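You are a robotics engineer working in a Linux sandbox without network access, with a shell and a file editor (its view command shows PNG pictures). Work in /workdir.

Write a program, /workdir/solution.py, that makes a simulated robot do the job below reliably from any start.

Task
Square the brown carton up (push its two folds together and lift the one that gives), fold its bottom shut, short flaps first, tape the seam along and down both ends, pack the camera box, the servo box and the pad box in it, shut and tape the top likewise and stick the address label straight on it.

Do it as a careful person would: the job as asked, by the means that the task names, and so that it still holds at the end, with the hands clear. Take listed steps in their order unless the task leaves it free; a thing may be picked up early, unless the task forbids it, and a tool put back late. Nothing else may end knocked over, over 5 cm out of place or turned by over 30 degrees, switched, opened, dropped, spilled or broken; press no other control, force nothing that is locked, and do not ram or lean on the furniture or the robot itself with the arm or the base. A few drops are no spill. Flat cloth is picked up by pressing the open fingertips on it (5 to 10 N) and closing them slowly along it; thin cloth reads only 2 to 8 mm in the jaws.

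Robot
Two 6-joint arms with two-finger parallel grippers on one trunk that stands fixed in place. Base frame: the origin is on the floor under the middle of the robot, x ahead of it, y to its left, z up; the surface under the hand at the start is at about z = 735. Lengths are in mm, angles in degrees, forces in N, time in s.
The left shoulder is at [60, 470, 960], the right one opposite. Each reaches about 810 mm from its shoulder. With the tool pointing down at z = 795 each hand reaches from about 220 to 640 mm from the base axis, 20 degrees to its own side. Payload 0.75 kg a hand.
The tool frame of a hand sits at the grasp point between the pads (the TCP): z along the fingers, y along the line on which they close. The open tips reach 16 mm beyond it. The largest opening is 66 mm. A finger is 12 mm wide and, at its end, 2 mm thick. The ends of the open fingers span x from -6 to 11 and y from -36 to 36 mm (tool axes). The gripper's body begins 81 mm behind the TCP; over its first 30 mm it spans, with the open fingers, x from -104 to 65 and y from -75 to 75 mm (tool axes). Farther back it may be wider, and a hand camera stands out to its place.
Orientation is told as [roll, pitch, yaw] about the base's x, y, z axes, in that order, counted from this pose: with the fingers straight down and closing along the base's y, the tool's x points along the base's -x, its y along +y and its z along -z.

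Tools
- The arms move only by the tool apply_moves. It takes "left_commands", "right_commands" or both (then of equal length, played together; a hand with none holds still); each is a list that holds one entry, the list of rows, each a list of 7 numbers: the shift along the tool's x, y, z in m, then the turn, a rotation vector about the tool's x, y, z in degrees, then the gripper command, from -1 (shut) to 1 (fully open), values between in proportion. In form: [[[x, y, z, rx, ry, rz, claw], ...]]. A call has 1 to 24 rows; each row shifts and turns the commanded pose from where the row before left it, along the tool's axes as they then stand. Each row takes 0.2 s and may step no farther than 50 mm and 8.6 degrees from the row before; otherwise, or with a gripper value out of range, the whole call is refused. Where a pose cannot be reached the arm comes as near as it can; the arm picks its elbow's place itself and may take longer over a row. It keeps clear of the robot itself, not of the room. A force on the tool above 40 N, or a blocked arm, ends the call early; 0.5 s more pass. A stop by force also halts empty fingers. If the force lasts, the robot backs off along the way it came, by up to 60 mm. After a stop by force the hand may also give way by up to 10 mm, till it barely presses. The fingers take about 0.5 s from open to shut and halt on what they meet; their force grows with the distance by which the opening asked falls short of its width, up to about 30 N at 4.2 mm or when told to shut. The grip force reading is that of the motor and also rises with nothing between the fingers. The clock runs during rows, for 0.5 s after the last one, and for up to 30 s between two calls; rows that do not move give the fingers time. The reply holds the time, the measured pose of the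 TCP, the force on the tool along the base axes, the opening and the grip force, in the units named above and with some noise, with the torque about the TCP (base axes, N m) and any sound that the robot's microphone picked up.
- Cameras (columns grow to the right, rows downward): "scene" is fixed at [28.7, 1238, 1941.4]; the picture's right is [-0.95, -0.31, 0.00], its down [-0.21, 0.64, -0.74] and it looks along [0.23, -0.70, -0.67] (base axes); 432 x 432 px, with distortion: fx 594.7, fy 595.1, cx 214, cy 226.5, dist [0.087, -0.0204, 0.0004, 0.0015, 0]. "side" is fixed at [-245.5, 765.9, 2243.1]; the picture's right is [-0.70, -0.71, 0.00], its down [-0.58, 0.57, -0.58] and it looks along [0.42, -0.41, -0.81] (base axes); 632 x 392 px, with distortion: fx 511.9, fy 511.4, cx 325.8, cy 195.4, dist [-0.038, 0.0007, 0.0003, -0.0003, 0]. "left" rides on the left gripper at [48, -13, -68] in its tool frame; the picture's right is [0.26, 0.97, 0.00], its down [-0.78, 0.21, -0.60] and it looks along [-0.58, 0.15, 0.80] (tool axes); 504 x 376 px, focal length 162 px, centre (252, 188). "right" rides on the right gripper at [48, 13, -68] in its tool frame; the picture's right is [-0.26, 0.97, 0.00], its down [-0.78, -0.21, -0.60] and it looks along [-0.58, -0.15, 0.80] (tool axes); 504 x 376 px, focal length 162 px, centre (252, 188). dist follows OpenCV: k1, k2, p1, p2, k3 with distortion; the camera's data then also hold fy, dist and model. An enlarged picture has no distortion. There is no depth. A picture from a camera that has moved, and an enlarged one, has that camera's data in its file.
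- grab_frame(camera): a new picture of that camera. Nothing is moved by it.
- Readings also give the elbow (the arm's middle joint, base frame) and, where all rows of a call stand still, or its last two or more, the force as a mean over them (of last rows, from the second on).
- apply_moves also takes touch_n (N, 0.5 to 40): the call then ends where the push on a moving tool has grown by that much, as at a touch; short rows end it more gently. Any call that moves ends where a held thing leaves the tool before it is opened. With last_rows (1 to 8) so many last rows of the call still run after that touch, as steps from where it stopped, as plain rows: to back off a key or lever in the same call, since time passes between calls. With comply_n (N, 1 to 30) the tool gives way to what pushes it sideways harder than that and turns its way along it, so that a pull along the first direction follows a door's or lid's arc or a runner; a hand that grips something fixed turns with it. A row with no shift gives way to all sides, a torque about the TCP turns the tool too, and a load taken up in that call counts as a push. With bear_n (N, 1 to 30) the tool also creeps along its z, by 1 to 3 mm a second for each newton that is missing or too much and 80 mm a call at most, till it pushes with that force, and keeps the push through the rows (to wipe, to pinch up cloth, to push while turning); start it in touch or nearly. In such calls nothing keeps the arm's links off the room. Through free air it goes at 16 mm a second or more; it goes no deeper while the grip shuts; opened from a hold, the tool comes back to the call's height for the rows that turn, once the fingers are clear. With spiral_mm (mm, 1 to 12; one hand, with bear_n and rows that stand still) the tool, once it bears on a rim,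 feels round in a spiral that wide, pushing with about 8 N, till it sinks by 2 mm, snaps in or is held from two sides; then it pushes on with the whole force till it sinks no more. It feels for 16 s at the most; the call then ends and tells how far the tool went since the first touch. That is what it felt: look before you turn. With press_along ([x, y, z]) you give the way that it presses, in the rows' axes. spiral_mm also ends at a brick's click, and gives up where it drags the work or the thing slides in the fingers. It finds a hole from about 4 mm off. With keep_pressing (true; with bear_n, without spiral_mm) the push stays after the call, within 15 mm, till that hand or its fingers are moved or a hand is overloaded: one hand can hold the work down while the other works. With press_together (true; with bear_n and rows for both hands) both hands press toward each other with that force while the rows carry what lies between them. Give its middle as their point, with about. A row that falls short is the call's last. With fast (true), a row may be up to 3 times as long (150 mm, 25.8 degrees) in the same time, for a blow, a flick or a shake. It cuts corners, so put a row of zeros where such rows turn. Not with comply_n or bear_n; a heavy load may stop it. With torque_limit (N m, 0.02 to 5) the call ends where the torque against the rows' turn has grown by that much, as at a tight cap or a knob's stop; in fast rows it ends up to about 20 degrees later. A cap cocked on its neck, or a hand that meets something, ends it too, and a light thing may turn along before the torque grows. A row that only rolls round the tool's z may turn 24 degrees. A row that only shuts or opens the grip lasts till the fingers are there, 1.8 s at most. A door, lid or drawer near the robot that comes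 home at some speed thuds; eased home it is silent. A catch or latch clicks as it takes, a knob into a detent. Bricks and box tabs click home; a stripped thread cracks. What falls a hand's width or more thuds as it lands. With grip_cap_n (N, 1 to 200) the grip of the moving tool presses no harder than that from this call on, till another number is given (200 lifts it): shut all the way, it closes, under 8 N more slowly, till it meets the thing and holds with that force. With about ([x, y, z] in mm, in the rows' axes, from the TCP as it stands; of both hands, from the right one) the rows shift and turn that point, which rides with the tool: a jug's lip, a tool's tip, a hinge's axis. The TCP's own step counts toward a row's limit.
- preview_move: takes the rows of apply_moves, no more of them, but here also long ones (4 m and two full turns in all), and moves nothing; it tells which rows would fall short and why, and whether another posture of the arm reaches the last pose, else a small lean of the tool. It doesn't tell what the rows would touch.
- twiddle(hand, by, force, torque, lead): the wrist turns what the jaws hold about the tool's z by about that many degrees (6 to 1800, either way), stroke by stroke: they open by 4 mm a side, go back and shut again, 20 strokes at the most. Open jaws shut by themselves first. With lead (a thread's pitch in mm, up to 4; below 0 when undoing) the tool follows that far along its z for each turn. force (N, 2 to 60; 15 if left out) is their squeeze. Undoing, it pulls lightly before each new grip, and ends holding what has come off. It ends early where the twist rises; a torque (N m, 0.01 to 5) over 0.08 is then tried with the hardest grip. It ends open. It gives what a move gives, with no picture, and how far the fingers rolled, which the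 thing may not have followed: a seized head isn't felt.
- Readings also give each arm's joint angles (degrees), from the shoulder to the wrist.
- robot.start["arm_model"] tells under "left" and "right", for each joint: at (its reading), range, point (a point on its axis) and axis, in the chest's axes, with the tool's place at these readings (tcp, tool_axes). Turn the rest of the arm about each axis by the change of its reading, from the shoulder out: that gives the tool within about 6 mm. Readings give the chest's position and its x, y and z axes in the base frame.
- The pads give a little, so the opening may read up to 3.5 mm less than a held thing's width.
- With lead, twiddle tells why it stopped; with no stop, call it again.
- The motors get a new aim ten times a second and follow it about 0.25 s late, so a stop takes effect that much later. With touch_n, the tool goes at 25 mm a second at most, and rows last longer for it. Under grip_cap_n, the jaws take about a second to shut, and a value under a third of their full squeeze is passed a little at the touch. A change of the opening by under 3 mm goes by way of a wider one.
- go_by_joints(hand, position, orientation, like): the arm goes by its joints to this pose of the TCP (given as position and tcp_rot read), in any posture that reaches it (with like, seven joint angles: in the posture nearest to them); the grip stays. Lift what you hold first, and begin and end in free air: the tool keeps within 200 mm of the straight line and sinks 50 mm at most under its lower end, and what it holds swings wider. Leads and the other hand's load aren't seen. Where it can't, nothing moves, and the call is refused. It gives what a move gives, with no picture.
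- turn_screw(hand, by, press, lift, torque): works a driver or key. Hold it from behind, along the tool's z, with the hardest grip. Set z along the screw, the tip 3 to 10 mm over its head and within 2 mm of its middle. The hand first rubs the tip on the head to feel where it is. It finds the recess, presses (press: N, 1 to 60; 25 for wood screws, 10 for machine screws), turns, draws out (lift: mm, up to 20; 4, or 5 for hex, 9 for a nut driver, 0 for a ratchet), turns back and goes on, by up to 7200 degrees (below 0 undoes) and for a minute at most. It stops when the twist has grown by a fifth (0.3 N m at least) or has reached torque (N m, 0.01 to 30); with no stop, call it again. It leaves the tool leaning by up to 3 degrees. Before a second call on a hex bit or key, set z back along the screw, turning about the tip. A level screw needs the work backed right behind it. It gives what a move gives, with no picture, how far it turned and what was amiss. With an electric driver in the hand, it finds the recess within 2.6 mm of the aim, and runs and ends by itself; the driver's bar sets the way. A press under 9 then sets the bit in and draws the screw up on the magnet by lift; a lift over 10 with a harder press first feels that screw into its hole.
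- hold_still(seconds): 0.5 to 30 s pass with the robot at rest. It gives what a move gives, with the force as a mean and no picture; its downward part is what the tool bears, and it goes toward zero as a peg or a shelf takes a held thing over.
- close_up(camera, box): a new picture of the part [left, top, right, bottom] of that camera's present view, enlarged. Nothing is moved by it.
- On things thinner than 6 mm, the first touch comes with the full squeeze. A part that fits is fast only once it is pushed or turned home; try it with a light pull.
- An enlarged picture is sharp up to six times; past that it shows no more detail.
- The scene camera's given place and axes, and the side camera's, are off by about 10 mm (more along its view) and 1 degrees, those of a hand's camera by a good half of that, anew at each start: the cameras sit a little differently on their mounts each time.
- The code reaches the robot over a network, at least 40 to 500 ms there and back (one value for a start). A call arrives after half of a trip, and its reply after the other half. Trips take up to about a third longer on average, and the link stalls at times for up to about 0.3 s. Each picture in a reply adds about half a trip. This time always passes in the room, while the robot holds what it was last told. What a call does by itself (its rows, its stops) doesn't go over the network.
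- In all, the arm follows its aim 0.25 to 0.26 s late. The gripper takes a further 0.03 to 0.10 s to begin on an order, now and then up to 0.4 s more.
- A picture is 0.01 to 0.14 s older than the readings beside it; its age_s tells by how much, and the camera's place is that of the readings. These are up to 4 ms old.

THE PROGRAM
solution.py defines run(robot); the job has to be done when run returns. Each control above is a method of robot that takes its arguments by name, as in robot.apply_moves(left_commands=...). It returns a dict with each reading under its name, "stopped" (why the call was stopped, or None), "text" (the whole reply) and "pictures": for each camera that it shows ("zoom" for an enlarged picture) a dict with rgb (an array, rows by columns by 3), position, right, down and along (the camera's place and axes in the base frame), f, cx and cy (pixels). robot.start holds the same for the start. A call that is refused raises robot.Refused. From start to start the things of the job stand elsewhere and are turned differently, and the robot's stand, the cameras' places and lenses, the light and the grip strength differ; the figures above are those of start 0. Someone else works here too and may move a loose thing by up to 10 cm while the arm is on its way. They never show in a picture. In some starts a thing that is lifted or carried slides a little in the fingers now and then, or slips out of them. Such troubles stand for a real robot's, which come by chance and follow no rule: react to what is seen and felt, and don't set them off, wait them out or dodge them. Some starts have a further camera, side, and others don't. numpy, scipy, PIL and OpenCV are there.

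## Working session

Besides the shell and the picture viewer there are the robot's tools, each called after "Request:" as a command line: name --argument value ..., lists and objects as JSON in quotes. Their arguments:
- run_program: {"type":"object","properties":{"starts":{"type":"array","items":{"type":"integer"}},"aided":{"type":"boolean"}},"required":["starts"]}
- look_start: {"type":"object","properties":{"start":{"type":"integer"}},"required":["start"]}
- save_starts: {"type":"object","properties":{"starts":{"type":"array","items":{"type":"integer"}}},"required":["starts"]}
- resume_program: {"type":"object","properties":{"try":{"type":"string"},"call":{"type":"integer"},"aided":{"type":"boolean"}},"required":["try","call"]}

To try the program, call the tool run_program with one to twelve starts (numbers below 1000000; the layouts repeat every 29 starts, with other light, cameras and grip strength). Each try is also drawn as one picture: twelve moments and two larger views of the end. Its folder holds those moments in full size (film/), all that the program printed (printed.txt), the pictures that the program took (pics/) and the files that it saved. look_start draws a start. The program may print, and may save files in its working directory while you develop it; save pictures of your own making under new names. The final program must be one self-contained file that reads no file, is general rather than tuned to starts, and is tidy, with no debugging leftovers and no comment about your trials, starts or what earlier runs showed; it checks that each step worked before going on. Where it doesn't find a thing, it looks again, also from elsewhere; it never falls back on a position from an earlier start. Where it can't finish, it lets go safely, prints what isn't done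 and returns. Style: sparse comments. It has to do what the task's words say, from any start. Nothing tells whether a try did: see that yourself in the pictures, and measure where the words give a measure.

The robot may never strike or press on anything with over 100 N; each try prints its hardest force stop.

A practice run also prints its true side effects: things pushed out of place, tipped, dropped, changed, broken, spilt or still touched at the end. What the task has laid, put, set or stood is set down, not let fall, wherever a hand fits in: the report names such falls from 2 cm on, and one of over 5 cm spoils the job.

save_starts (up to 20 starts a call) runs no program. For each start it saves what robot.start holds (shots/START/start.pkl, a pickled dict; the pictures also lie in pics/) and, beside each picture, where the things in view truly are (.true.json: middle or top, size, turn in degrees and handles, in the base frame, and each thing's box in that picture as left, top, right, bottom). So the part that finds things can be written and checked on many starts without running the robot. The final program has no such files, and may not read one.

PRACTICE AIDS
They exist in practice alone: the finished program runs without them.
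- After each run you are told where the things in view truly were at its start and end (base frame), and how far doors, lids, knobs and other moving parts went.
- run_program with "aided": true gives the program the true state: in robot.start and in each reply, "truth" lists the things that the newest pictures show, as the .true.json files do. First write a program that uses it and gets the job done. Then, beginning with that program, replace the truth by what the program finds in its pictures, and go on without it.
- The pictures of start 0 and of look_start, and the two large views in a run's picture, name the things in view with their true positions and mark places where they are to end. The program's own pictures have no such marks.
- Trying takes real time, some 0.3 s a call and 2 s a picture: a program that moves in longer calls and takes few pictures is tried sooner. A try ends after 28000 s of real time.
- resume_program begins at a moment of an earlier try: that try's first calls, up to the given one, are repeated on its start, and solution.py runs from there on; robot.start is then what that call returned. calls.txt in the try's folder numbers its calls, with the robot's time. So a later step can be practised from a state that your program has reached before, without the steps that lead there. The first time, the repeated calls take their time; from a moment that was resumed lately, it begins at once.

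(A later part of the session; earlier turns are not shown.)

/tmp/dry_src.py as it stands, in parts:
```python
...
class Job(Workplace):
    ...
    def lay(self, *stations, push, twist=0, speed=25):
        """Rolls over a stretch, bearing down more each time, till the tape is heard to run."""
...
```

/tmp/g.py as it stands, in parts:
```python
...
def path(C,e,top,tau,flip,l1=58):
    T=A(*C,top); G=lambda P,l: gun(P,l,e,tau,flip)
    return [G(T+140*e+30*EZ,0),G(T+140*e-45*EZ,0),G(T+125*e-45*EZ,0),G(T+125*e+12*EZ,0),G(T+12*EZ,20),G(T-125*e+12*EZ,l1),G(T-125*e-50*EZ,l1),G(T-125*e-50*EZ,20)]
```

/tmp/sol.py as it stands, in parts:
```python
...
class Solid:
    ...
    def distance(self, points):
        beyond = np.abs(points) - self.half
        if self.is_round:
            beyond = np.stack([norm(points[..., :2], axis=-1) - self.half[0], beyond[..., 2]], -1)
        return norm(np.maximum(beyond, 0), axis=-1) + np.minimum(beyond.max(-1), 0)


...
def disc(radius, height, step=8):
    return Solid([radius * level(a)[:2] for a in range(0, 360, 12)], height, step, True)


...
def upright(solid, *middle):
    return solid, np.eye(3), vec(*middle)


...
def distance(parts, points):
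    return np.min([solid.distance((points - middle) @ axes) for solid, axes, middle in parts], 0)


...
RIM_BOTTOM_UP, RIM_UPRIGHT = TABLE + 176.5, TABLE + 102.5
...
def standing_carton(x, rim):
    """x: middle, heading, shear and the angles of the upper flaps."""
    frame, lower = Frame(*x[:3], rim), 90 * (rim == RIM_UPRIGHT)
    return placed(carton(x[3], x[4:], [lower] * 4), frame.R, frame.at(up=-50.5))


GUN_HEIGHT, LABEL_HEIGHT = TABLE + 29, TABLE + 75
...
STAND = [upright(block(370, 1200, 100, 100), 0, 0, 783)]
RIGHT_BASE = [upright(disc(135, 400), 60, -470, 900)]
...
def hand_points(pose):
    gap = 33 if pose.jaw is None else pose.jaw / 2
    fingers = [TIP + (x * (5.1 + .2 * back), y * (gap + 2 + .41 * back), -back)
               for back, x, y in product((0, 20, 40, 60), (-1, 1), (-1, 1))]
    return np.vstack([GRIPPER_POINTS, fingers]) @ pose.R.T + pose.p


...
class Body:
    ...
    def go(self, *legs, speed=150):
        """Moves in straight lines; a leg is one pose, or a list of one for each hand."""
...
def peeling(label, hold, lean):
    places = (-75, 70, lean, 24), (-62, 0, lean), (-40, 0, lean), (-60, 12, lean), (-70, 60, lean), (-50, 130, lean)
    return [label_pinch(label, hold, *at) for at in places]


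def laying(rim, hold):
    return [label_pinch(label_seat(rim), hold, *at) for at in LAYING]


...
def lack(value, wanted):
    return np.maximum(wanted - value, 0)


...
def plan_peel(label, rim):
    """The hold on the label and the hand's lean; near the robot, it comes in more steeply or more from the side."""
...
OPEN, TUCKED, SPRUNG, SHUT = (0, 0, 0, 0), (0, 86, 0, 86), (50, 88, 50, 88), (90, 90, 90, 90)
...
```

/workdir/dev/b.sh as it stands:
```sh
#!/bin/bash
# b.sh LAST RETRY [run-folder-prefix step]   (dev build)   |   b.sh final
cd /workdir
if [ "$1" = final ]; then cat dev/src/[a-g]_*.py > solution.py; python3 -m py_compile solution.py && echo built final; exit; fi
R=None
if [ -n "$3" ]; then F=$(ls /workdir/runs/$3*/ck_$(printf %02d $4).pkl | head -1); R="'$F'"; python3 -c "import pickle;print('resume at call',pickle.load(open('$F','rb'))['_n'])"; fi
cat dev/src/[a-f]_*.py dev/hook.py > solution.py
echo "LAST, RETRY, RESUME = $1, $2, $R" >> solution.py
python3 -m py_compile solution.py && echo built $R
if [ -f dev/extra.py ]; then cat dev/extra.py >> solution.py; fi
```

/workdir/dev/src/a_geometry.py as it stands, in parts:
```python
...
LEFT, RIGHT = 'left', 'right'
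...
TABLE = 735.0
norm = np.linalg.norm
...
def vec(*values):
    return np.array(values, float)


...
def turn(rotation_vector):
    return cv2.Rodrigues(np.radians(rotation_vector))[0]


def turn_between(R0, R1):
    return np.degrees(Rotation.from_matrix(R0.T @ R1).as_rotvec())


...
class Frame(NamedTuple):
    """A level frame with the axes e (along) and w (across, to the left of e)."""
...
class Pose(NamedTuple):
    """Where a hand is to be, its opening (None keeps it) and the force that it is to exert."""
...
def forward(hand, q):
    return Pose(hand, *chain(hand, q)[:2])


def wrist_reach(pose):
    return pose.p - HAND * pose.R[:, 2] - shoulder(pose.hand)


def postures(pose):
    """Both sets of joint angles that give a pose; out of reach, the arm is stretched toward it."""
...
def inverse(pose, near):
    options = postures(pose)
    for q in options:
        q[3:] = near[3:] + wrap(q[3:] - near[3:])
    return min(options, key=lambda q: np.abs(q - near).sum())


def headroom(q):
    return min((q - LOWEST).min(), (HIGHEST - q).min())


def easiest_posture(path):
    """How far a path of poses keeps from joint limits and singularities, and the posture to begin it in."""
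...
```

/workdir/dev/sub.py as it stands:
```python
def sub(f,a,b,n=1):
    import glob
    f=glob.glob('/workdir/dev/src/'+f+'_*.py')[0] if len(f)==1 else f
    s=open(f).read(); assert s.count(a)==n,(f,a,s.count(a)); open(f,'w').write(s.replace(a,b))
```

```bash
cd /workdir && cat > /tmp/t2.py <<'EOF'
import sys; sys.path.insert(0,'/workdir/dev')
from pl import *
rim=Frame(383,-19,-38,RIM_UPRIGHT)
for l in [(415,-287,1),(329,-453,9), (406,-410,3), (403,-335,0), (453,-420,-11), (403,-385,0), (407,-371,-20)]:
    lab=Frame(*l,LABEL_HEIGHT); print(l)
    for aside in (25,40,55,70):
      for roll in (0,180):
        s=''
        for lean in (58,46,36,28):
            way=peeling(lab,(aside,roll),lean); lay=laying(rim,(aside,roll))
            P=np.vstack([hand_points(p) for p in way])
            e,q=easiest_posture(way+lay); e1,_=easiest_posture(way)
            s+=' | %d: base %4.0f stand %4.0f ease %3.0f/%3.0f'%(lean,distance(RIGHT_BASE,P).min(),distance(STAND,P).min(),e,e1)
        print('  ',aside,roll,s)
EOF
python3 /tmp/t2.py; sed -n 186,226p dev/src/a_geometry.py; sed -n 705,728p dev/src/f_job.py
```

```text
(415, -287, 1)
   25 0  | 58: base  -29 stand   22 ease  14/ 14 | 46: base  -11 stand   28 ease   0/  0 | 36: base   10 stand   48 ease -53/  3 | 28: base   30 stand   63 ease -53/  8
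   25 180  | 58: base  -28 stand   20 ease  13/ 13 | 46: base  -10 stand   27 ease  -1/ -1 | 36: base   11 stand   48 ease -54/  2 | 28: base   31 stand   63 ease -18/  7
   40 0  | 58: base  -28 stand   33 ease  15/ 15 | 46: base  -10 stand   35 ease  -3/ 20 | 36: base   11 stand   48 ease   6/ 25 | 28: base   31 stand   63 ease   4/ 29
   40 180  | 58: base  -29 stand   30 ease  15/ 15 | 46: base  -11 stand   33 ease   8/ 20 | 36: base   10 stand   48 ease   5/ 25 | 28: base   30 stand   63 ease   5/ 29
   55 0  | 58: base   -4 stand   36 ease  21/ 21 | 46: base   10 stand   50 ease   6/ 24 | 36: base   27 stand   55 ease -12/ 28 | 28: base   43 stand   64 ease -24/ 31
   55 180  | 58: base   -8 stand   36 ease  21/ 21 | 46: base    7 stand   47 ease  23/ 24 | 36: base   25 stand   53 ease  17/ 27 | 28: base   41 stand   64 ease  14/ 31
   70 0  | 58: base   43 stand   63 ease  25/ 29 | 46: base   51 stand   68 ease  11/ 31 | 36: base   59 stand   70 ease  -2/ 33 | 28: base   62 stand   72 ease -12/ 34
   70 180  | 58: base   25 stand   50 ease  25/ 27 | 46: base   40 stand   66 ease  29/ 29 | 36: base   56 stand   67 ease  31/ 32 | 28: base   60 stand   70 ease  32/ 32
(329, -453, 9)
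   25 0  | 58: base  -62 stand  -34 ease  -2/ 10 | 46: base  -60 stand  -17 ease   7/ 12 | 36: base  -54 stand   -6 ease -53/ 16 | 28: base  -47 stand    5 ease -53/ 19
   25 180  | 58: base -106 stand  -34 ease  -2/  9 | 46: base  -86 stand  -18 ease   7/ 12 | 36: base  -65 stand   -5 ease -75/ 15 | 28: base  -51 stand    5 ease -23/ 18
   40 0  | 58: base  -44 stand  -30 ease   9/ 20 | 46: base  -33 stand  -18 ease   6/ 22 | 36: base  -30 stand   -8 ease   8/ 25 | 28: base  -26 stand    2 ease   5/ 27
   40 180  | 58: base  -88 stand  -33 ease   9/ 19 | 46: base  -73 stand  -16 ease   4/ 21 | 36: base  -56 stand   -6 ease   6/ 24 | 28: base  -38 stand   -1 ease   6/ 26
   55 0  | 58: base  -21 stand  -21 ease  11/ 30 | 46: base  -13 stand  -15 ease   7/ 31 | 36: base   -9 stand   -6 ease  -6/ 33 | 28: base   -7 stand    3 ease -17/ 35
   55 180  | 58: base  -58 stand  -25 ease  11/ 29 | 46: base  -46 stand  -18 ease  14/ 16 | 36: base  -31 stand   -8 ease  16/ 16 | 28: base  -17 stand    3 ease  15/ 16
   70 0  | 58: base    1 stand    4 ease   6/ 27 | 46: base    8 stand    1 ease   7/ 28 | 36: base   11 stand    1 ease   6/ 28 | 28: base   12 stand    3 ease  -2/ 28
   70 180  | 58: base  -21 stand    0 ease   6/ 27 | 46: base  -13 stand   -3 ease   7/ 17 | 36: base   -2 stand   -2 ease   7/  7 | 28: base    9 stand    1 ease   7/  7
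(406, -410, 3)
   25 0  | 58: base  -63 stand   14 ease  10/ 10 | 46: base  -42 stand   21 ease   6/ 16 | 36: base  -17 stand   42 ease -53/ 21 | 28: base    6 stand   56 ease -53/ 26
   25 180  | 58: base  -67 stand   12 ease   9/  9 | 46: base  -45 stand   20 ease   7/ 15 | 36: base  -20 stand   41 ease -39/ 21 | 28: base    4 stand   56 ease -13/ 25
   40 0  | 58: base  -11 stand   26 ease  18/ 19 | 46: base    4 stand   29 ease  -3/ 23 | 36: base   13 stand   43 ease   2/ 27 | 28: base   20 stand   57 ease  -4/ 31
   40 180  | 58: base  -25 stand   23 ease  18/ 18 | 46: base   -6 stand   26 ease  11/ 22 | 36: base   10 stand   43 ease   2/ 27 | 28: base   18 stand   57 ease  -3/ 30
   55 0  | 58: base   27 stand   35 ease  20/ 29 | 46: base   26 stand   44 ease   7/ 32 | 36: base   30 stand   49 ease  -7/ 34 | 28: base   35 stand   59 ease -18/ 37
   55 180  | 58: base  -18 stand   34 ease  20/ 28 | 46: base    1 stand   41 ease  23/ 29 | 36: base   21 stand   47 ease  19/ 29 | 28: base   33 stand   59 ease  14/ 29
   70 0  | 58: base   50 stand   58 ease  15/ 28 | 46: base   50 stand   64 ease  11/ 30 | 36: base   49 stand   65 ease  -1/ 31 | 28: base   50 stand   67 ease -11/ 32
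   70 180  | 58: base   12 stand   47 ease  15/ 25 | 46: base   26 stand   61 ease  16/ 16 | 36: base   42 stand   62 ease  16/ 16 | 28: base   48 stand   65 ease  16/ 16
(403, -335, 0)
   25 0  | 58: base  -58 stand   10 ease   8/  8 | 46: base  -38 stand   17 ease   5/  9 | 36: base  -15 stand   38 ease -53/ 11 | 28: base    6 stand   52 ease -53/ 14
   25 180  | 58: base  -59 stand    8 ease   8/  8 | 46: base  -38 stand   17 ease   6/  8 | 36: base  -16 stand   38 ease -50/ 10 | 28: base    6 stand   52 ease -18/ 13
   40 0  | 58: base  -54 stand   20 ease  11/ 11 | 46: base  -34 stand   22 ease  -5/ 16 | 36: base  -12 stand   38 ease  -0/ 21 | 28: base    9 stand   52 ease  -2/ 25
   40 180  | 58: base  -56 stand   17 ease  11/ 11 | 46: base  -36 stand   20 ease  10/ 16 | 36: base  -14 stand   38 ease  -0/ 21 | 28: base    8 stand   52 ease  -2/ 25
   55 0  | 58: base  -12 stand   28 ease  20/ 20 | 46: base    2 stand   36 ease   6/ 22 | 36: base   18 stand   41 ease -10/ 26 | 28: base   29 stand   52 ease -22/ 29
   55 180  | 58: base  -16 stand   29 ease  19/ 19 | 46: base   -2 stand   34 ease  22/ 22 | 36: base   15 stand   40 ease  18/ 25 | 28: base   28 stand   52 ease  13/ 28
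   70 0  | 58: base   38 stand   47 ease  25/ 29 | 46: base   34 stand   55 ease  12/ 31 | 36: base   34 stand   56 ease  -1/ 33 | 28: base   37 stand   58 ease -11/ 34
   70 180  | 58: base   -3 stand   42 ease  24/ 27 | 46: base   12 stand   52 ease  26/ 26 | 36: base   30 stand   53 ease  27/ 27 | 28: base   35 stand   56 ease  26/ 26
(453, -420, -11)
   25 0  | 58: base  -32 stand   46 ease  14/ 14 | 46: base  -11 stand   62 ease  -3/ 13 | 36: base   13 stand   75 ease -53/ 14 | 28: base   36 stand   86 ease -53/ 16
   25 180  | 58: base  -32 stand   47 ease  14/ 14 | 46: base  -11 stand   62 ease  -2/ 12 | 36: base   13 stand   75 ease -43/ 14 | 28: base   36 stand   86 ease -10/ 16
   40 0  | 58: base  -20 stand   39 ease  18/ 18 | 46: base   -1 stand   64 ease  -3/ 23 | 36: base   21 stand   74 ease   4/ 28 | 28: base   42 stand   86 ease   3/ 32
   40 180  | 58: base  -23 stand   39 ease  17/ 17 | 46: base   -3 stand   62 ease   8/ 22 | 36: base   19 stand   74 ease   3/ 27 | 28: base   41 stand   86 ease   4/ 32
   55 0  | 58: base   23 stand   39 ease  22/ 26 | 46: base   37 stand   69 ease   4/ 29 | 36: base   53 stand   77 ease -11/ 33 | 28: base   59 stand   85 ease -88/ 36
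   55 180  | 58: base   19 stand   39 ease  22/ 26 | 46: base   33 stand   69 ease  25/ 29 | 36: base   50 stand   76 ease  19/ 32 | 28: base   58 stand   85 ease  16/ 35
   70 0  | 58: base   70 stand   60 ease  24/ 28 | 46: base   66 stand   72 ease   9/ 31 | 36: base   66 stand   88 ease  -4/ 32 | 28: base   69 stand   90 ease -14/ 32
   70 180  | 58: base   28 stand   56 ease  24/ 24 | 46: base   43 stand   71 ease  26/ 26 | 36: base   61 stand   85 ease  26/ 26 | 28: base   67 stand   88 ease  26/ 26
(403, -385, 0)
   25 0  | 58: base  -76 stand   10 ease   7/  7 | 46: base  -53 stand   17 ease  -1/ 13 | 36: base  -27 stand   38 ease -53/ 19 | 28: base   -3 stand   52 ease -53/ 21
   25 180  | 58: base  -77 stand    8 ease   7/  7 | 46: base  -54 stand   17 ease  -2/ 12 | 36: base  -28 stand   38 ease -44/ 18 | 28: base   -4 stand   52 ease -15/ 21
   40 0  | 58: base  -42 stand   20 ease  14/ 14 | 46: base  -24 stand   22 ease  -4/ 18 | 36: base   -4 stand   38 ease   6/ 23 | 28: base   15 stand   52 ease   1/ 27
   40 180  | 58: base  -46 stand   17 ease  13/ 13 | 46: base  -28 stand   20 ease   8/ 18 | 36: base   -7 stand   38 ease   6/ 22 | 28: base   13 stand   52 ease   2/ 26
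   55 0  | 58: base   12 stand   28 ease  19/ 23 | 46: base   14 stand   36 ease   6/ 26 | 36: base   17 stand   41 ease  -8/ 29 | 28: base   23 stand   52 ease -19/ 32
   55 180  | 58: base  -23 stand   29 ease  19/ 22 | 46: base   -5 stand   34 ease  22/ 25 | 36: base   15 stand   40 ease  20/ 28 | 28: base   21 stand   52 ease  15/ 31
   70 0  | 58: base   38 stand   47 ease  20/ 29 | 46: base   34 stand   55 ease  12/ 31 | 36: base   35 stand   56 ease  -1/ 33 | 28: base   37 stand   58 ease -10/ 33
   70 180  | 58: base   -5 stand   42 ease  19/ 26 | 46: base   11 stand   52 ease  21/ 21 | 36: base   28 stand   53 ease  21/ 21 | 28: base   35 stand   56 ease  21/ 21
(407, -371, -20)
   25 0  | 58: base  -48 stand   16 ease  12/ 12 | 46: base  -39 stand   18 ease   8/  8 | 36: base  -26 stand   27 ease   2/  2 | 28: base  -11 stand   42 ease -53/ -2
   25 180  | 58: base  -44 stand   15 ease  12/ 12 | 46: base  -36 stand   18 ease   9/  9 | 36: base  -23 stand   29 ease   1/  1 | 28: base   -9 stand   43 ease  -3/ -3
   40 0  | 58: base  -63 stand   15 ease   7/  7 | 46: base  -50 stand   17 ease   2/ 11 | 36: base  -34 stand   27 ease -39/ 15 | 28: base  -19 stand   33 ease   3/ 19
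   40 180  | 58: base  -63 stand   13 ease   7/  7 | 46: base  -50 stand   16 ease   9/ 11 | 36: base  -34 stand   27 ease  -3/ 15 | 28: base  -19 stand   34 ease   3/ 19
   55 0  | 58: base  -62 stand    1 ease  10/ 10 | 46: base  -49 stand   21 ease   8/ 12 | 36: base  -33 stand   26 ease -11/ 16 | 28: base  -18 stand   34 ease -25/ 19
   55 180  | 58: base  -63 stand    3 ease   9/  9 | 46: base  -50 stand   19 ease  12/ 12 | 36: base  -34 stand   26 ease  15/ 15 | 28: base  -19 stand   34 ease  13/ 18
   70 0  | 58: base  -27 stand   -2 ease  18/ 18 | 46: base  -19 stand   17 ease  17/ 19 | 36: base   -9 stand   25 ease   3/ 21 | 28: base    1 stand   33 ease  -8/ 22
   70 180  | 58: base  -31 stand   -1 ease  17/ 17 | 46: base  -22 stand   17 ease  18/ 18 | 36: base  -11 stand   25 ease  20/ 20 | 28: base   -1 stand   33 ease  22/ 22


def headroom(q):
    return min((q - LOWEST).min(), (HIGHEST - q).min())


def easiest_posture(path):
    """How far a path of poses keeps from joint limits and singularities, and the posture to begin it in."""
    steps = [path[0]]
    for a, b in zip(path, path[1:]):
        swing = turn_between(a.R, b.R)
        count = int(max(norm(b.p - a.p) / 60, norm(swing) / 15)) + 1
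        steps += [Pose(a.hand, a.p + t * (b.p - a.p), a.R @ turn(t * swing)) for t in np.arange(1, count + 1) / count]
    rated = []
    for first in postures(path[0]):
        q, ease = first, 40
        for pose in steps:
            q = inverse(pose, q)
            ease = min(ease, headroom(q), abs(q[4]) - 5, (600 - norm(wrist_reach(pose))) / 2)
        rated.append((ease, first))
    return max(rated, key=lambda r: r[0])


def easiest(options, legs):
    """The first option that leaves the arms enough freedom, or else the most; legs gives its poses for one or both."""
    return max(options, key=lambda option: min(18, *(easiest_posture(path)[0] for path in zip(*legs(option)))))


def within_reach(pose, axis=None, limit=588):
    """Leans the hand about its fingertips, if need be about a given axis, till the arm reaches it."""
    tip = pose.p + pose.R @ TIP
    for _ in range(45):
        reach = wrist_reach(pose)
        if norm(reach) < limit:
            break
        about = np.cross(pose.R[:, 2], reach)
        R = turn(unit(about) if axis is None else np.sign(about @ axis) * axis) @ pose.R
        pose = pose._replace(p=tip - R @ TIP, R=R)
    return pose


        share = KINDS[name].look.colour(self.view(LEFT).colours(floor)).mean()
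        self.rest(LEFT)
        return share > .005

    def pack(self, name):
        rim = self.locate()
        if name not in self.bench.bulk:
            self.approach(peering(rim))
            if self.is_packed(name):
                return
        lifted, width = self.grip_box(name)
        way = packing(rim, name, self.held[LEFT][1], width)
        self.go(lifted, *way[:2])
        self.check_hold(LEFT)
        self.go(*way[2:4], speed=70)
        self.check_hold(LEFT)
        self.trim(LEFT)
        self.go(way[4], speed=40)
        self.jaws(LEFT, width + 5)
        self.forget_load(LEFT)
        self.go(*way[3:1:-1], way[1].opened(66), speed=100)
        if not self.is_packed(name):
            raise Trouble(f'the {name} is not in the carton')
```

```bash
cd /workdir && python3 - <<'EOF'
import sys; sys.path.insert(0,'dev')
from sub import sub
sub('b', "RIGHT_BASE = [upright(disc(135, 400), 60, -470, 900)]", "RIGHT_BASE = [upright(disc(128, 400), 60, -470, 900)]")
sub('e', "plans.append((lack(room, 4) + .3 * lack(ease, 18) + .3 * aside - .02 * lean, (aside, roll), lean))",
 "plans.append((lack(room, 2) + .5 * lack(ease, 15) + .4 * aside - .1 * lean, (aside, roll), lean))")
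sub('f', """        self.go(away[2], laying(self.carton, hold)[0])
""", """        self.go(away[2])
        self.swing(RIGHT, follow(self.arms[RIGHT].q, away[2], laying(self.carton, hold)[0])[-1])
""")
sub('a', '''def easiest_posture(path):
    """How far a path of poses keeps from joint limits and singularities, and the posture to begin it in."""
    steps = [path[0]]
    for a, b in zip(path, path[1:]):
        swing = turn_between(a.R, b.R)
        count = int(max(norm(b.p - a.p) / 60, norm(swing) / 15)) + 1
        steps += [Pose(a.hand, a.p + t * (b.p - a.p), a.R @ turn(t * swing)) for t in np.arange(1, count + 1) / count]
    rated = []
    for first in postures(path[0]):
        q, ease = first, 40
        for pose in steps:
            q = inverse(pose, q)
            ease = min(ease, headroom(q), abs(q[4]) - 5, (600 - norm(wrist_reach(pose))) / 2)
        rated.append((ease, first))
    return max(rated, key=lambda r: r[0])
''', '''def waypoints(path):
    steps = [path[0]]
    for a, b in zip(path, path[1:]):
        swing = turn_between(a.R, b.R)
        count = int(max(norm(b.p - a.p) / 60, norm(swing) / 15)) + 1
        steps += [Pose(a.hand, a.p + t * (b.p - a.p), a.R @ turn(t * swing)) for t in np.arange(1, count + 1) / count]
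    return steps


def follow(q, steps):
    """The postures that an arm goes through along poses."""
    return list(accumulate(steps, lambda near, pose: inverse(pose, near), initial=q))[1:]


def easiest_posture(path):
    """How far a path of poses keeps from joint limits and singularities, and the posture to begin it in."""
    steps = waypoints(path)
    slack = min(40, *((600 - norm(wrist_reach(pose))) / 2 for pose in steps))
    rated = [(min(slack, *(min(headroom(q), abs(q[4]) - 5) for q in follow(first, steps))), first)
             for first in postures(path[0])]
    return max(rated, key=lambda r: r[0])
''')
sub('f', "follow(self.arms[RIGHT].q, away[2], laying(self.carton, hold)[0])[-1]", "follow(self.arms[RIGHT].q, waypoints([away[2], laying(self.carton, hold)[0]]))[-1]")
EOF
sed -n 1,20p dev/src/a_geometry.py
cat > /tmp/t.py <<'EOF'
import sys; sys.path.insert(0,'/workdir/dev')
from pl import *
rim=Frame(383,-19,-38,RIM_UPRIGHT)
c=standing_carton(vec(*rim[:3],90,*SHUT),rim.z)
for l in [(498,-450,-10), (415,-287,1), (504,-429,26), (378,-461,19), (503,-335,0), (329,-453,9), (406,-410,3), (452,-326,12), (403,-335,0), (492,-417,-24), (453,-420,-11), (403,-385,0), (386,-457,8), (397,-483,2), (453,-485,0), (407,-371,-20),(360,-450,-20),(329,-453,-20),(329,-400,0),(360,-400,-10),(330,-480,20)]:
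    lab=Frame(*l,LABEL_HEIGHT); t=time.time(); hold,lean=plan_peel(lab,rim); way=peeling(lab,hold,lean); lay=laying(rim,hold)
    e,q=easiest_posture(way+lay)
    q0=follow(q,waypoints(way))[-1]; q1=follow(q0,waypoints([way[-1],lay[0]]))[-1]
    mid=[forward(RIGHT,q0+t*(q1-q0)) for t in np.linspace(0,1,12)]
    P=np.vstack([hand_points(p) for p in mid])
    print(l,hold,lean,'room %.0f'%distance(STAND+RIGHT_BASE,np.vstack([hand_points(p) for p in way])).min(),'carry %.0f %.0f'%(distance(STAND+RIGHT_BASE,P).min(),min(m.p[2] for m in mid)-TABLE),'lay %.0f'%distance(STAND,np.vstack([hand_points(p) for p in lay])).min(),'ease %.0f'%e,q.round(),(q1-q0).round(),'%.1fs'%(time.time()-t))
EOF
```

```text
"""Makes up a carton, packs three boxes in it, tapes it shut and labels it. Units: mm, degrees, N."""
import re
from contextlib import suppress
from itertools import compress, product
from typing import Callable, NamedTuple

import cv2
import numpy as np
from scipy import ndimage
from scipy.spatial.transform import Rotation

LEFT, RIGHT = 'left', 'right'
SIDE = {LEFT: 1, RIGHT: -1}
OTHER = {LEFT: RIGHT, RIGHT: LEFT}
EX, EY, EZ = np.eye(3)
ZERO = np.zeros(3)
TABLE = 735.0
norm = np.linalg.norm
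```

```bash
cd /workdir && sed -i 's/^from itertools import compress, product/from itertools import accumulate, compress, product/' dev/src/a_geometry.py && python3 /tmp/t.py && dev/b.sh 5 1
```

```text
(498, -450, -10) (40, 0) 58 room 42 carry 66 211 lay 6 ease 21 [-22.  10. 149. -67. -56. 134.] [  98.   23.  -42.  181.  -12. -107.] 0.2s
(415, -287, 1) (55, 0) 58 room 3 carry 28 209 lay -4 ease 21 [  0.  13. 157. -63. -67. 127.] [ 75.  19. -38. 153.   8. -83.] 0.2s
(504, -429, 26) (40, 180) 58 room 118 carry 111 212 lay 8 ease 20 [ -30.   24.  119. -113.  -77.  -31.] [ 104.    5.  -16.  215.   17. -115.] 0.2s
(378, -461, 19) (40, 0) 58 room 26 carry 53 211 lay 6 ease 17 [ -50.   13.  142. -121.  -78.  135.] [ 123.   20.  -39.  222.   21. -103.] 0.2s
(503, -335, 0) (40, 0) 58 room 53 carry 78 211 lay 6 ease 20 [ -1.  11. 147. -57. -52. 132.] [  79.   21.  -40.  173.  -18. -106.] 0.2s
(329, -453, 9) (70, 0) 58 room 4 carry 29 207 lay -9 ease 6 [ -51.   25.  139. -134.  -91.  132.] [117.   2. -13. 179.  50. -54.] 0.2s
(406, -410, 3) (40, 180) 46 room 1 carry 26 215 lay 8 ease 11 [-29.  -3. 156. -99. -58. -26.] [ 103.   36.  -50.  210.   -3. -130.] 0.2s
(452, -326, 12) (40, 0) 58 room 39 carry 62 211 lay 6 ease 20 [-10.   9. 150. -77. -59. 135.] [  86.   24.  -43.  189.   -6. -108.] 0.2s
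(403, -335, 0) (55, 180) 46 room 5 carry 29 213 lay -3 ease 22 [-13.   6. 156. -85. -63. -32.] [  87.   25.  -37.  174.   11. -106.] 0.2s
(492, -417, -24) (40, 0) 58 room 17 carry 37 211 lay 6 ease 21 [  4.   6. 157. -21. -49. 119.] [ 77.  30. -50. 138. -30. -88.] 0.2s
(453, -420, -11) (40, 180) 46 room 4 carry 29 215 lay 8 ease 8 [-15.  -3. 156. -73. -45. -27.] [  92.   36.  -49.  195.  -20. -133.] 0.2s
(403, -385, 0) (55, 0) 58 room 19 carry 40 209 lay -4 ease 19 [-30.  13. 155. -93. -72. 130.] [102.  18. -36. 176.  21. -85.] 0.2s
(386, -457, 8) (40, 0) 58 room 13 carry 40 211 lay 6 ease 16 [ -49.    8.  152. -110.  -72.  133.] [ 122.   27.  -47.  212.   13. -104.] 0.2s
(397, -483, 2) (40, 0) 58 room 16 carry 45 211 lay 6 ease 16 [ -52.    8.  151. -106.  -70.  133.] [ 124.   27.  -47.  210.   11. -105.] 0.2s
(453, -485, 0) (40, 0) 58 room 55 carry 86 211 lay 6 ease 20 [-41.  11. 145. -96. -66. 137.] [ 115.   21.  -40.  202.    5. -108.] 0.2s
(407, -371, -20) (70, 180) 28 room 6 carry 31 212 lay -9 ease 22 [-17.  12. 156. -81. -70. -17.] [ 88.  18. -28. 140.  20. -96.] 0.2s
(360, -450, -20) (70, 0) 58 room -24 carry 1 207 lay -9 ease 10 [ -51.   21.  159. -103.  -79.  120.] [117.  13. -33. 152.  35. -52.] 0.2s
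(329, -453, -20) (70, 0) 58 room -53 carry -28 207 lay -9 ease 6 [ -61.   21.  162. -113.  -78.  117.] [125.  15. -36. 160.  38. -50.] 0.2s
(329, -400, 0) (70, 0) 58 room -26 carry -1 207 lay -9 ease 14 [ -45.   22.  154. -119.  -82.  124.] [111.  10. -28. 165.  41. -52.] 0.2s
(360, -400, -10) (70, 0) 58 room -16 carry 9 207 lay -9 ease 14 [ -39.   21.  158. -102.  -80.  121.] [106.  12. -31. 152.  35. -53.] 0.2s
(330, -480, 20) (55, 0) 58 room 10 carry 43 209 lay -4 ease 8 [ -56.   21.  134. -138.  -90.  134.] [126.   7. -19. 213.  46. -80.] 0.2s
built None
```

```bash
cd /workdir && cat dev/hook.py && cat dev/L && cat dev/src/g_run.py
```

```text
# ---- development wrapper ----
import pickle, traceback, time, json
from PIL import Image
np.set_printoptions(precision=1, suppress=True, linewidth=220)
def log(*a):
    with open('log.txt', 'a') as f: print(*a, file=f)
def short(v):
    if isinstance(v, Frame): return '(%.0f %.0f %.1f)' % v[:3]
    if isinstance(v, np.ndarray): return str(v)
    return str(v)
STATE = dict(n=0, pics=0, T={})
_call = Body.call
def call(self, control, **kw):
    t = time.time()
    try: r = _call(self, control, **kw)
    except Trouble as e: log('   REFUSED', control, str(e)[:200]); raise
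    STATE['n'] += 1
    for th in r.get('truth') or []: STATE['T'][th['name'].replace('brown carton ', '')] = dict(th, n=STATE['n'])
    if control in ('apply_moves', 'go_by_joints'):
        hands = [kw['hand']] if 'hand' in kw else [h for h in SIDE if h + '_commands' in kw]
        heard = re.findall(r'heard: (.*)', r['text']); s = ''
        for h in hands:
            p, g = self.pose(h), self.arms[h].goal
            s += ' %s %s e%s r%.1f F%s o%.1f' % (h[0], g.p.round().astype(int), p.p - g.p, norm(turn_between(p.R, g.R)), np.round(r[h + '_force']).astype(int), self.opening(h))
        log('  .', STATE['n'], '%.0fs' % r['time_s'], control[0], s, ('HEARD ' + ','.join(heard)) if heard else '', ('STOP ' + r['stopped'][:150]) if r['stopped'] else '', ('REACH ' + ' '.join(l for l in r['text'].split('\n') if 'reach' in l)[:160]) if 'reach' in r['text'] else '')
    return r
Body.call = call
def truth(name):
    T = STATE['T']; t = T.get({'carton': 'brown carton', 'tape gun': 'red tape gun', 'label': 'address label'}.get(name, name))
    if not t or STATE['n'] - t['n'] > 6: return ''
    out = 'TRUE %s %s tilt %s' % (t['centre'], t['yaw'], t['tilt'])
    if name == 'carton':
        if t['tilt'] > 60 and 'left wall' in T:
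            yaw = t['yaw']; sg = -1 if yaw > 45 else 1; f = Frame(*t['centre'][:2], yaw - 180 * (sg < 0)); th = T['left wall']['now']
            out = 'TRUE (%.0f %.0f %.0f) z%.0f' % (*f.at(sg * 76.75 * cos(th), 76.75 * sin(th))[:2], f.yaw, t['centre'][2])
        out += ' ' + ' '.join('%s%s=%.0f' % (k[0], k.split()[1][0].upper(), v['now']) for k, v in sorted(T.items()) if 'now' in v and 'punch' not in k and (abs(v['now']) > 2 and 'flap' in k or k == 'left wall') and STATE['n'] - v['n'] < 7)
    return out
_fit = fit
def fit(views, shape, look, guess, spread, *a):
    x, support = _fit(views, shape, look, guess, spread, *a)
    STATE.setdefault('fits', []).append((views, shape(x), look, support, x))
    if len(views) < 9: log('     fit', x, (support * 100).astype(int))
    else: log('     fit', x, (support * 100).astype(int), views[0].rig.values)
    return x, support
def picture(tag):
    fits = STATE.pop('fits', [])
    if not fits: return
    views, parts, look, support, x = max([f for f in fits if f[0] is fits[-1][0]], key=lambda f: f[3].sum())
    ims = []
    for v in views[:4]:
        k = 480 / v.size[0]; im = cv2.resize(np.clip(v.rgb, 0, 255).astype('u1'), None, fx=k, fy=k, interpolation=cv2.INTER_AREA)
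        v.place(np.zeros(6)); i, uv, n, z = v.outline(parts); ok = v.match(parts, look, 3)[0]
        for j, p in zip(i, uv): cv2.circle(im, tuple((((p + .5) * k - .5) * 16).astype(int).tolist()), 16, (0, 255, 0) if j in ok else (255, 0, 255), -1, cv2.LINE_AA, 4)
        ims.append(np.pad(im[:480], ((0, max(0, 480 - len(im))), (0, 0), (0, 0))))
    Image.fromarray(np.hstack(ims)).save('v%04d_%s.jpg' % (STATE['n'], tag.replace(' ', '_')), quality=85)
def traced(cls, method, show):
    f = getattr(cls, method)
    def g(self, *a, **k):
        try: out = f(self, *a, **k)
        except Trouble as e:
            log('   TROUBLE in', method, str(e)[:200]); picture(method + '_failed'); raise
        show(self, out, *a); return out
    setattr(cls, method, g)
traced(Workplace, 'find', lambda s, o, name, *a: (log('   find', name, short(o), truth(name)), picture(name)))
traced(Workplace, 'locate', lambda s, o, *a: (log('   locate', short(o), np.array(s.flaps), truth('carton')), picture('carton')))
traced(Workplace, 'locate_lying', lambda s, o, *a: (log('   lying', short(o), '%.1f' % s.shear, truth('carton')), picture('lying')))
traced(Workplace, 'gun_grip', lambda s, o, *a: (log('   in_hand', 'sag %.1f' % sag(o), o.p, 'force', s.reply['right_gripper_force'], [f[3].round(2).tolist() for f in STATE.get('fits', [])][-12:]), picture('inhand')))
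traced(Job, 'label_on', lambda s, o, *a: (log('   label_on', o, truth('label')), picture('label')))
traced(Job, 'calibrate', lambda s, o: (log('   calibrated', short(s.places['carton']), truth('carton')), picture('cal')))
traced(Job, 'survey', lambda s, o: log('   plan', short(s.station), short(s.gun_rest), 'edge', s.bench.edge))
for _n in ('plan_flat', 'plan_box'):
    def _w(f, n):
        def g(*a):
            o = f(*a); log('   ' + n, a[1] if n == 'plan_box' else '', short(o)); return o
        return g
    globals()[_n] = _w(globals()[_n], _n)
_sc = strip_contrast
def strip_contrast(view, *a):
    o = _sc(view, *a); STATE.setdefault('sc', []).append(int(o * 1000)); return o
traced(Job, 'is_taped', lambda s, o: log('   is_taped', o, np.reshape(STATE.pop('sc', [0] * 5), (5, -1)).tolist()))
traced(Job, 'is_bottom_up', lambda s, o: log('   is_bottom_up', o, np.reshape(STATE.pop('sc', [0] * 5), (5, -1)).tolist()))
traced(Workplace, 'come_to_carton', lambda s, o, *a: (log('   come_to', short(s.carton), STATE['fits'][-1][4] if STATE.get('fits') else '', STATE['fits'][-1][3].round(2).tolist() if STATE.get('fits') else ''), picture('come')))
_ip = Job.is_packed
def is_packed(self, name):
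    rim = self.carton; v = self.view(LEFT); floor = vec(*[rim.at(*at, FLOOR + 32 - rim.z) for at in product(range(-100, 101, 5), range(-65, 66, 5))])
    log('   packed shares', name, {k: round(float(KINDS[k].look.colour(v.colours(floor)).mean()), 3) for k in BOXES}); Image.fromarray(v.rgb.astype('u1')).save('v%04d_packed.jpg' % STATE['n'])
    view, self.view = self.view, lambda hand: v
    try: return _ip(self, name)
    finally: del self.view
Job.is_packed = is_packed
import os
def slow(n, cams=(), point=None, radius=200):
    """split moves into n-row calls, with pictures"""
    send = Body.send
    def g(self, tracks):
        for i in range(0, max(map(len, tracks.values())), n):
            send(self, {h: t[i:i + n] for h, t in tracks.items()})
            ims = []
            for c in cams:
                if c in SIDE: ims.append(self.view(c).rgb)
            if any(c not in SIDE for c in cams): ims += [v.rgb for v in self.look(point if point is not None else self.pose(list(tracks)[-1]).p, radius, ()) if v.camera in cams]
            if ims:
                Image.fromarray(np.hstack([cv2.resize(np.clip(im, 0, 255).astype('u1'), (int(im.shape[1] * 376 / im.shape[0]), 376)) for im in ims])).save('s%04d.jpg' % STATE['n'], quality=85)
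                log('      ', truth('carton'))
    Body.send = g
    return lambda: setattr(Body, 'send', send)
def run(robot):
    job = Job(robot); first = 0
    if RESUME:
        ck = pickle.load(open(RESUME, 'rb')); first = ck.pop('_i'); STATE['n'] = ck.pop('_n')
        job.rig.slots, job.rig.spread, job.rig.values = ck.pop('_rig')
        job.fixed = []
        for d in ck.pop('_fixed'): v = View.__new__(View); vars(v).update(d, rig=job.rig); job.fixed.append(v)
        for h, d in ck.pop('_arms').items(): d['command'] = Pose(*d['command']); vars(job.arms[h]).update(d)
        b = ck.pop('_bench'); job.bench.field, job.bench.edge = b[:2]; job.bench.bulk = {}
        for k, parts in b[2].items():
            job.bench.bulk[k] = []
            for d, R, t in parts: s = Solid.__new__(Solid); vars(s).update(d); job.bench.bulk[k].append((s, R, t))
        un = lambda v: Frame(*v[1:]) if isinstance(v, tuple) and len(v) and isinstance(v[0], str) and v[0] == 'F' else {k: un(x) for k, x in v.items()} if isinstance(v, dict) else v
        vars(job).update(un(ck))
        job.held = {h: (n, Grip(*g) if isinstance(g, tuple) else g) for h, (n, g) in job.held.items()}
    steps = job.steps()
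    for i, (name, step, *args) in list(enumerate(steps))[first:LAST + 1]:
        log('===== %d %s, call %d, %.0fs, cpu %.0f' % (i, name, STATE['n'], job.reply['time_s'], time.process_time()))
        def logged(*a):
            try: return step(*a)
            except Trouble as e: log('   TROUBLE', str(e)[:200], [f'{f.name}:{f.lineno}' for f in traceback.extract_tb(e.__traceback__)][1:4]); picture('trouble'); raise
        try: job.attempt(logged, *args) if RETRY else logged(*args)
        except Trouble: log('===== FAILED', name); return
        except Exception: log('===== CRASH', traceback.format_exc()); return
        picture('end%d' % i)
        pk = lambda v: ('F', *map(float, v)) if isinstance(v, Frame) else {k: pk(x) for k, x in v.items()} if isinstance(v, dict) else v
        ck = pk({k: v for k, v in vars(job).items() if k not in ('robot', 'reply', 'rig', 'fixed', 'arms', 'bench', 'carton_views')})
        ck['held'] = {h: (n, tuple(g) if isinstance(g, Grip) else g) for h, (n, g) in job.held.items()}
        ck.update(_i=i + 1, _n=STATE['n'], _rig=(job.rig.slots, job.rig.spread, job.rig.values), _fixed=[{k: x for k, x in vars(v).items() if k != 'rig'} for v in job.fixed],
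                  _arms={h: {k: tuple(x) if k == 'command' else x for k, x in vars(a).items() if k != 'rig'} for h, a in job.arms.items()},
                  _bench=(job.bench.field.astype('f4'), job.bench.edge, {k: [(vars(s), R, t) for s, R, t in p] for k, p in job.bench.bulk.items()}))
        pickle.dump(ck, open('ck_%02d.pkl' % (i + 1), 'wb'))
    log('===== END call %d, %.0fs' % (STATE['n'], job.reply['time_s']))
#!/bin/bash
# L run [from-step] [-a]: log without moves
case $1 in *start*) G=$1;; *) G="$1*";; esac
for f in /workdir/runs/$G/log.txt; do echo "## $f" | sed 's,/workdir/runs/,,'
awk -v s="${2:-0}" -v e="${3:-99}" '/^===== [0-9]/{on=($2>=s && $2<=e)} on' $f | if [ "$4" = a ]; then cat; else grep -v '^     fit' | awk '!/^  \./ || /STOP|REACH/'; fi | cut -c1-${W:-230}
done
def run(robot):
    job = Job(robot)
    steps = job.steps()
    for i, (_, *step) in enumerate(steps):
        try:
            job.attempt(*step)
        except Trouble as trouble:
            print(f'Stopped, as {trouble}. Not done: ' + '; '.join(name for name, *_ in steps[i:]) + '.')
            return
    print('The carton is packed, taped and labelled.')
```

```bash
cd /workdir && dev/b.sh 18 1
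```

```text
built None
```

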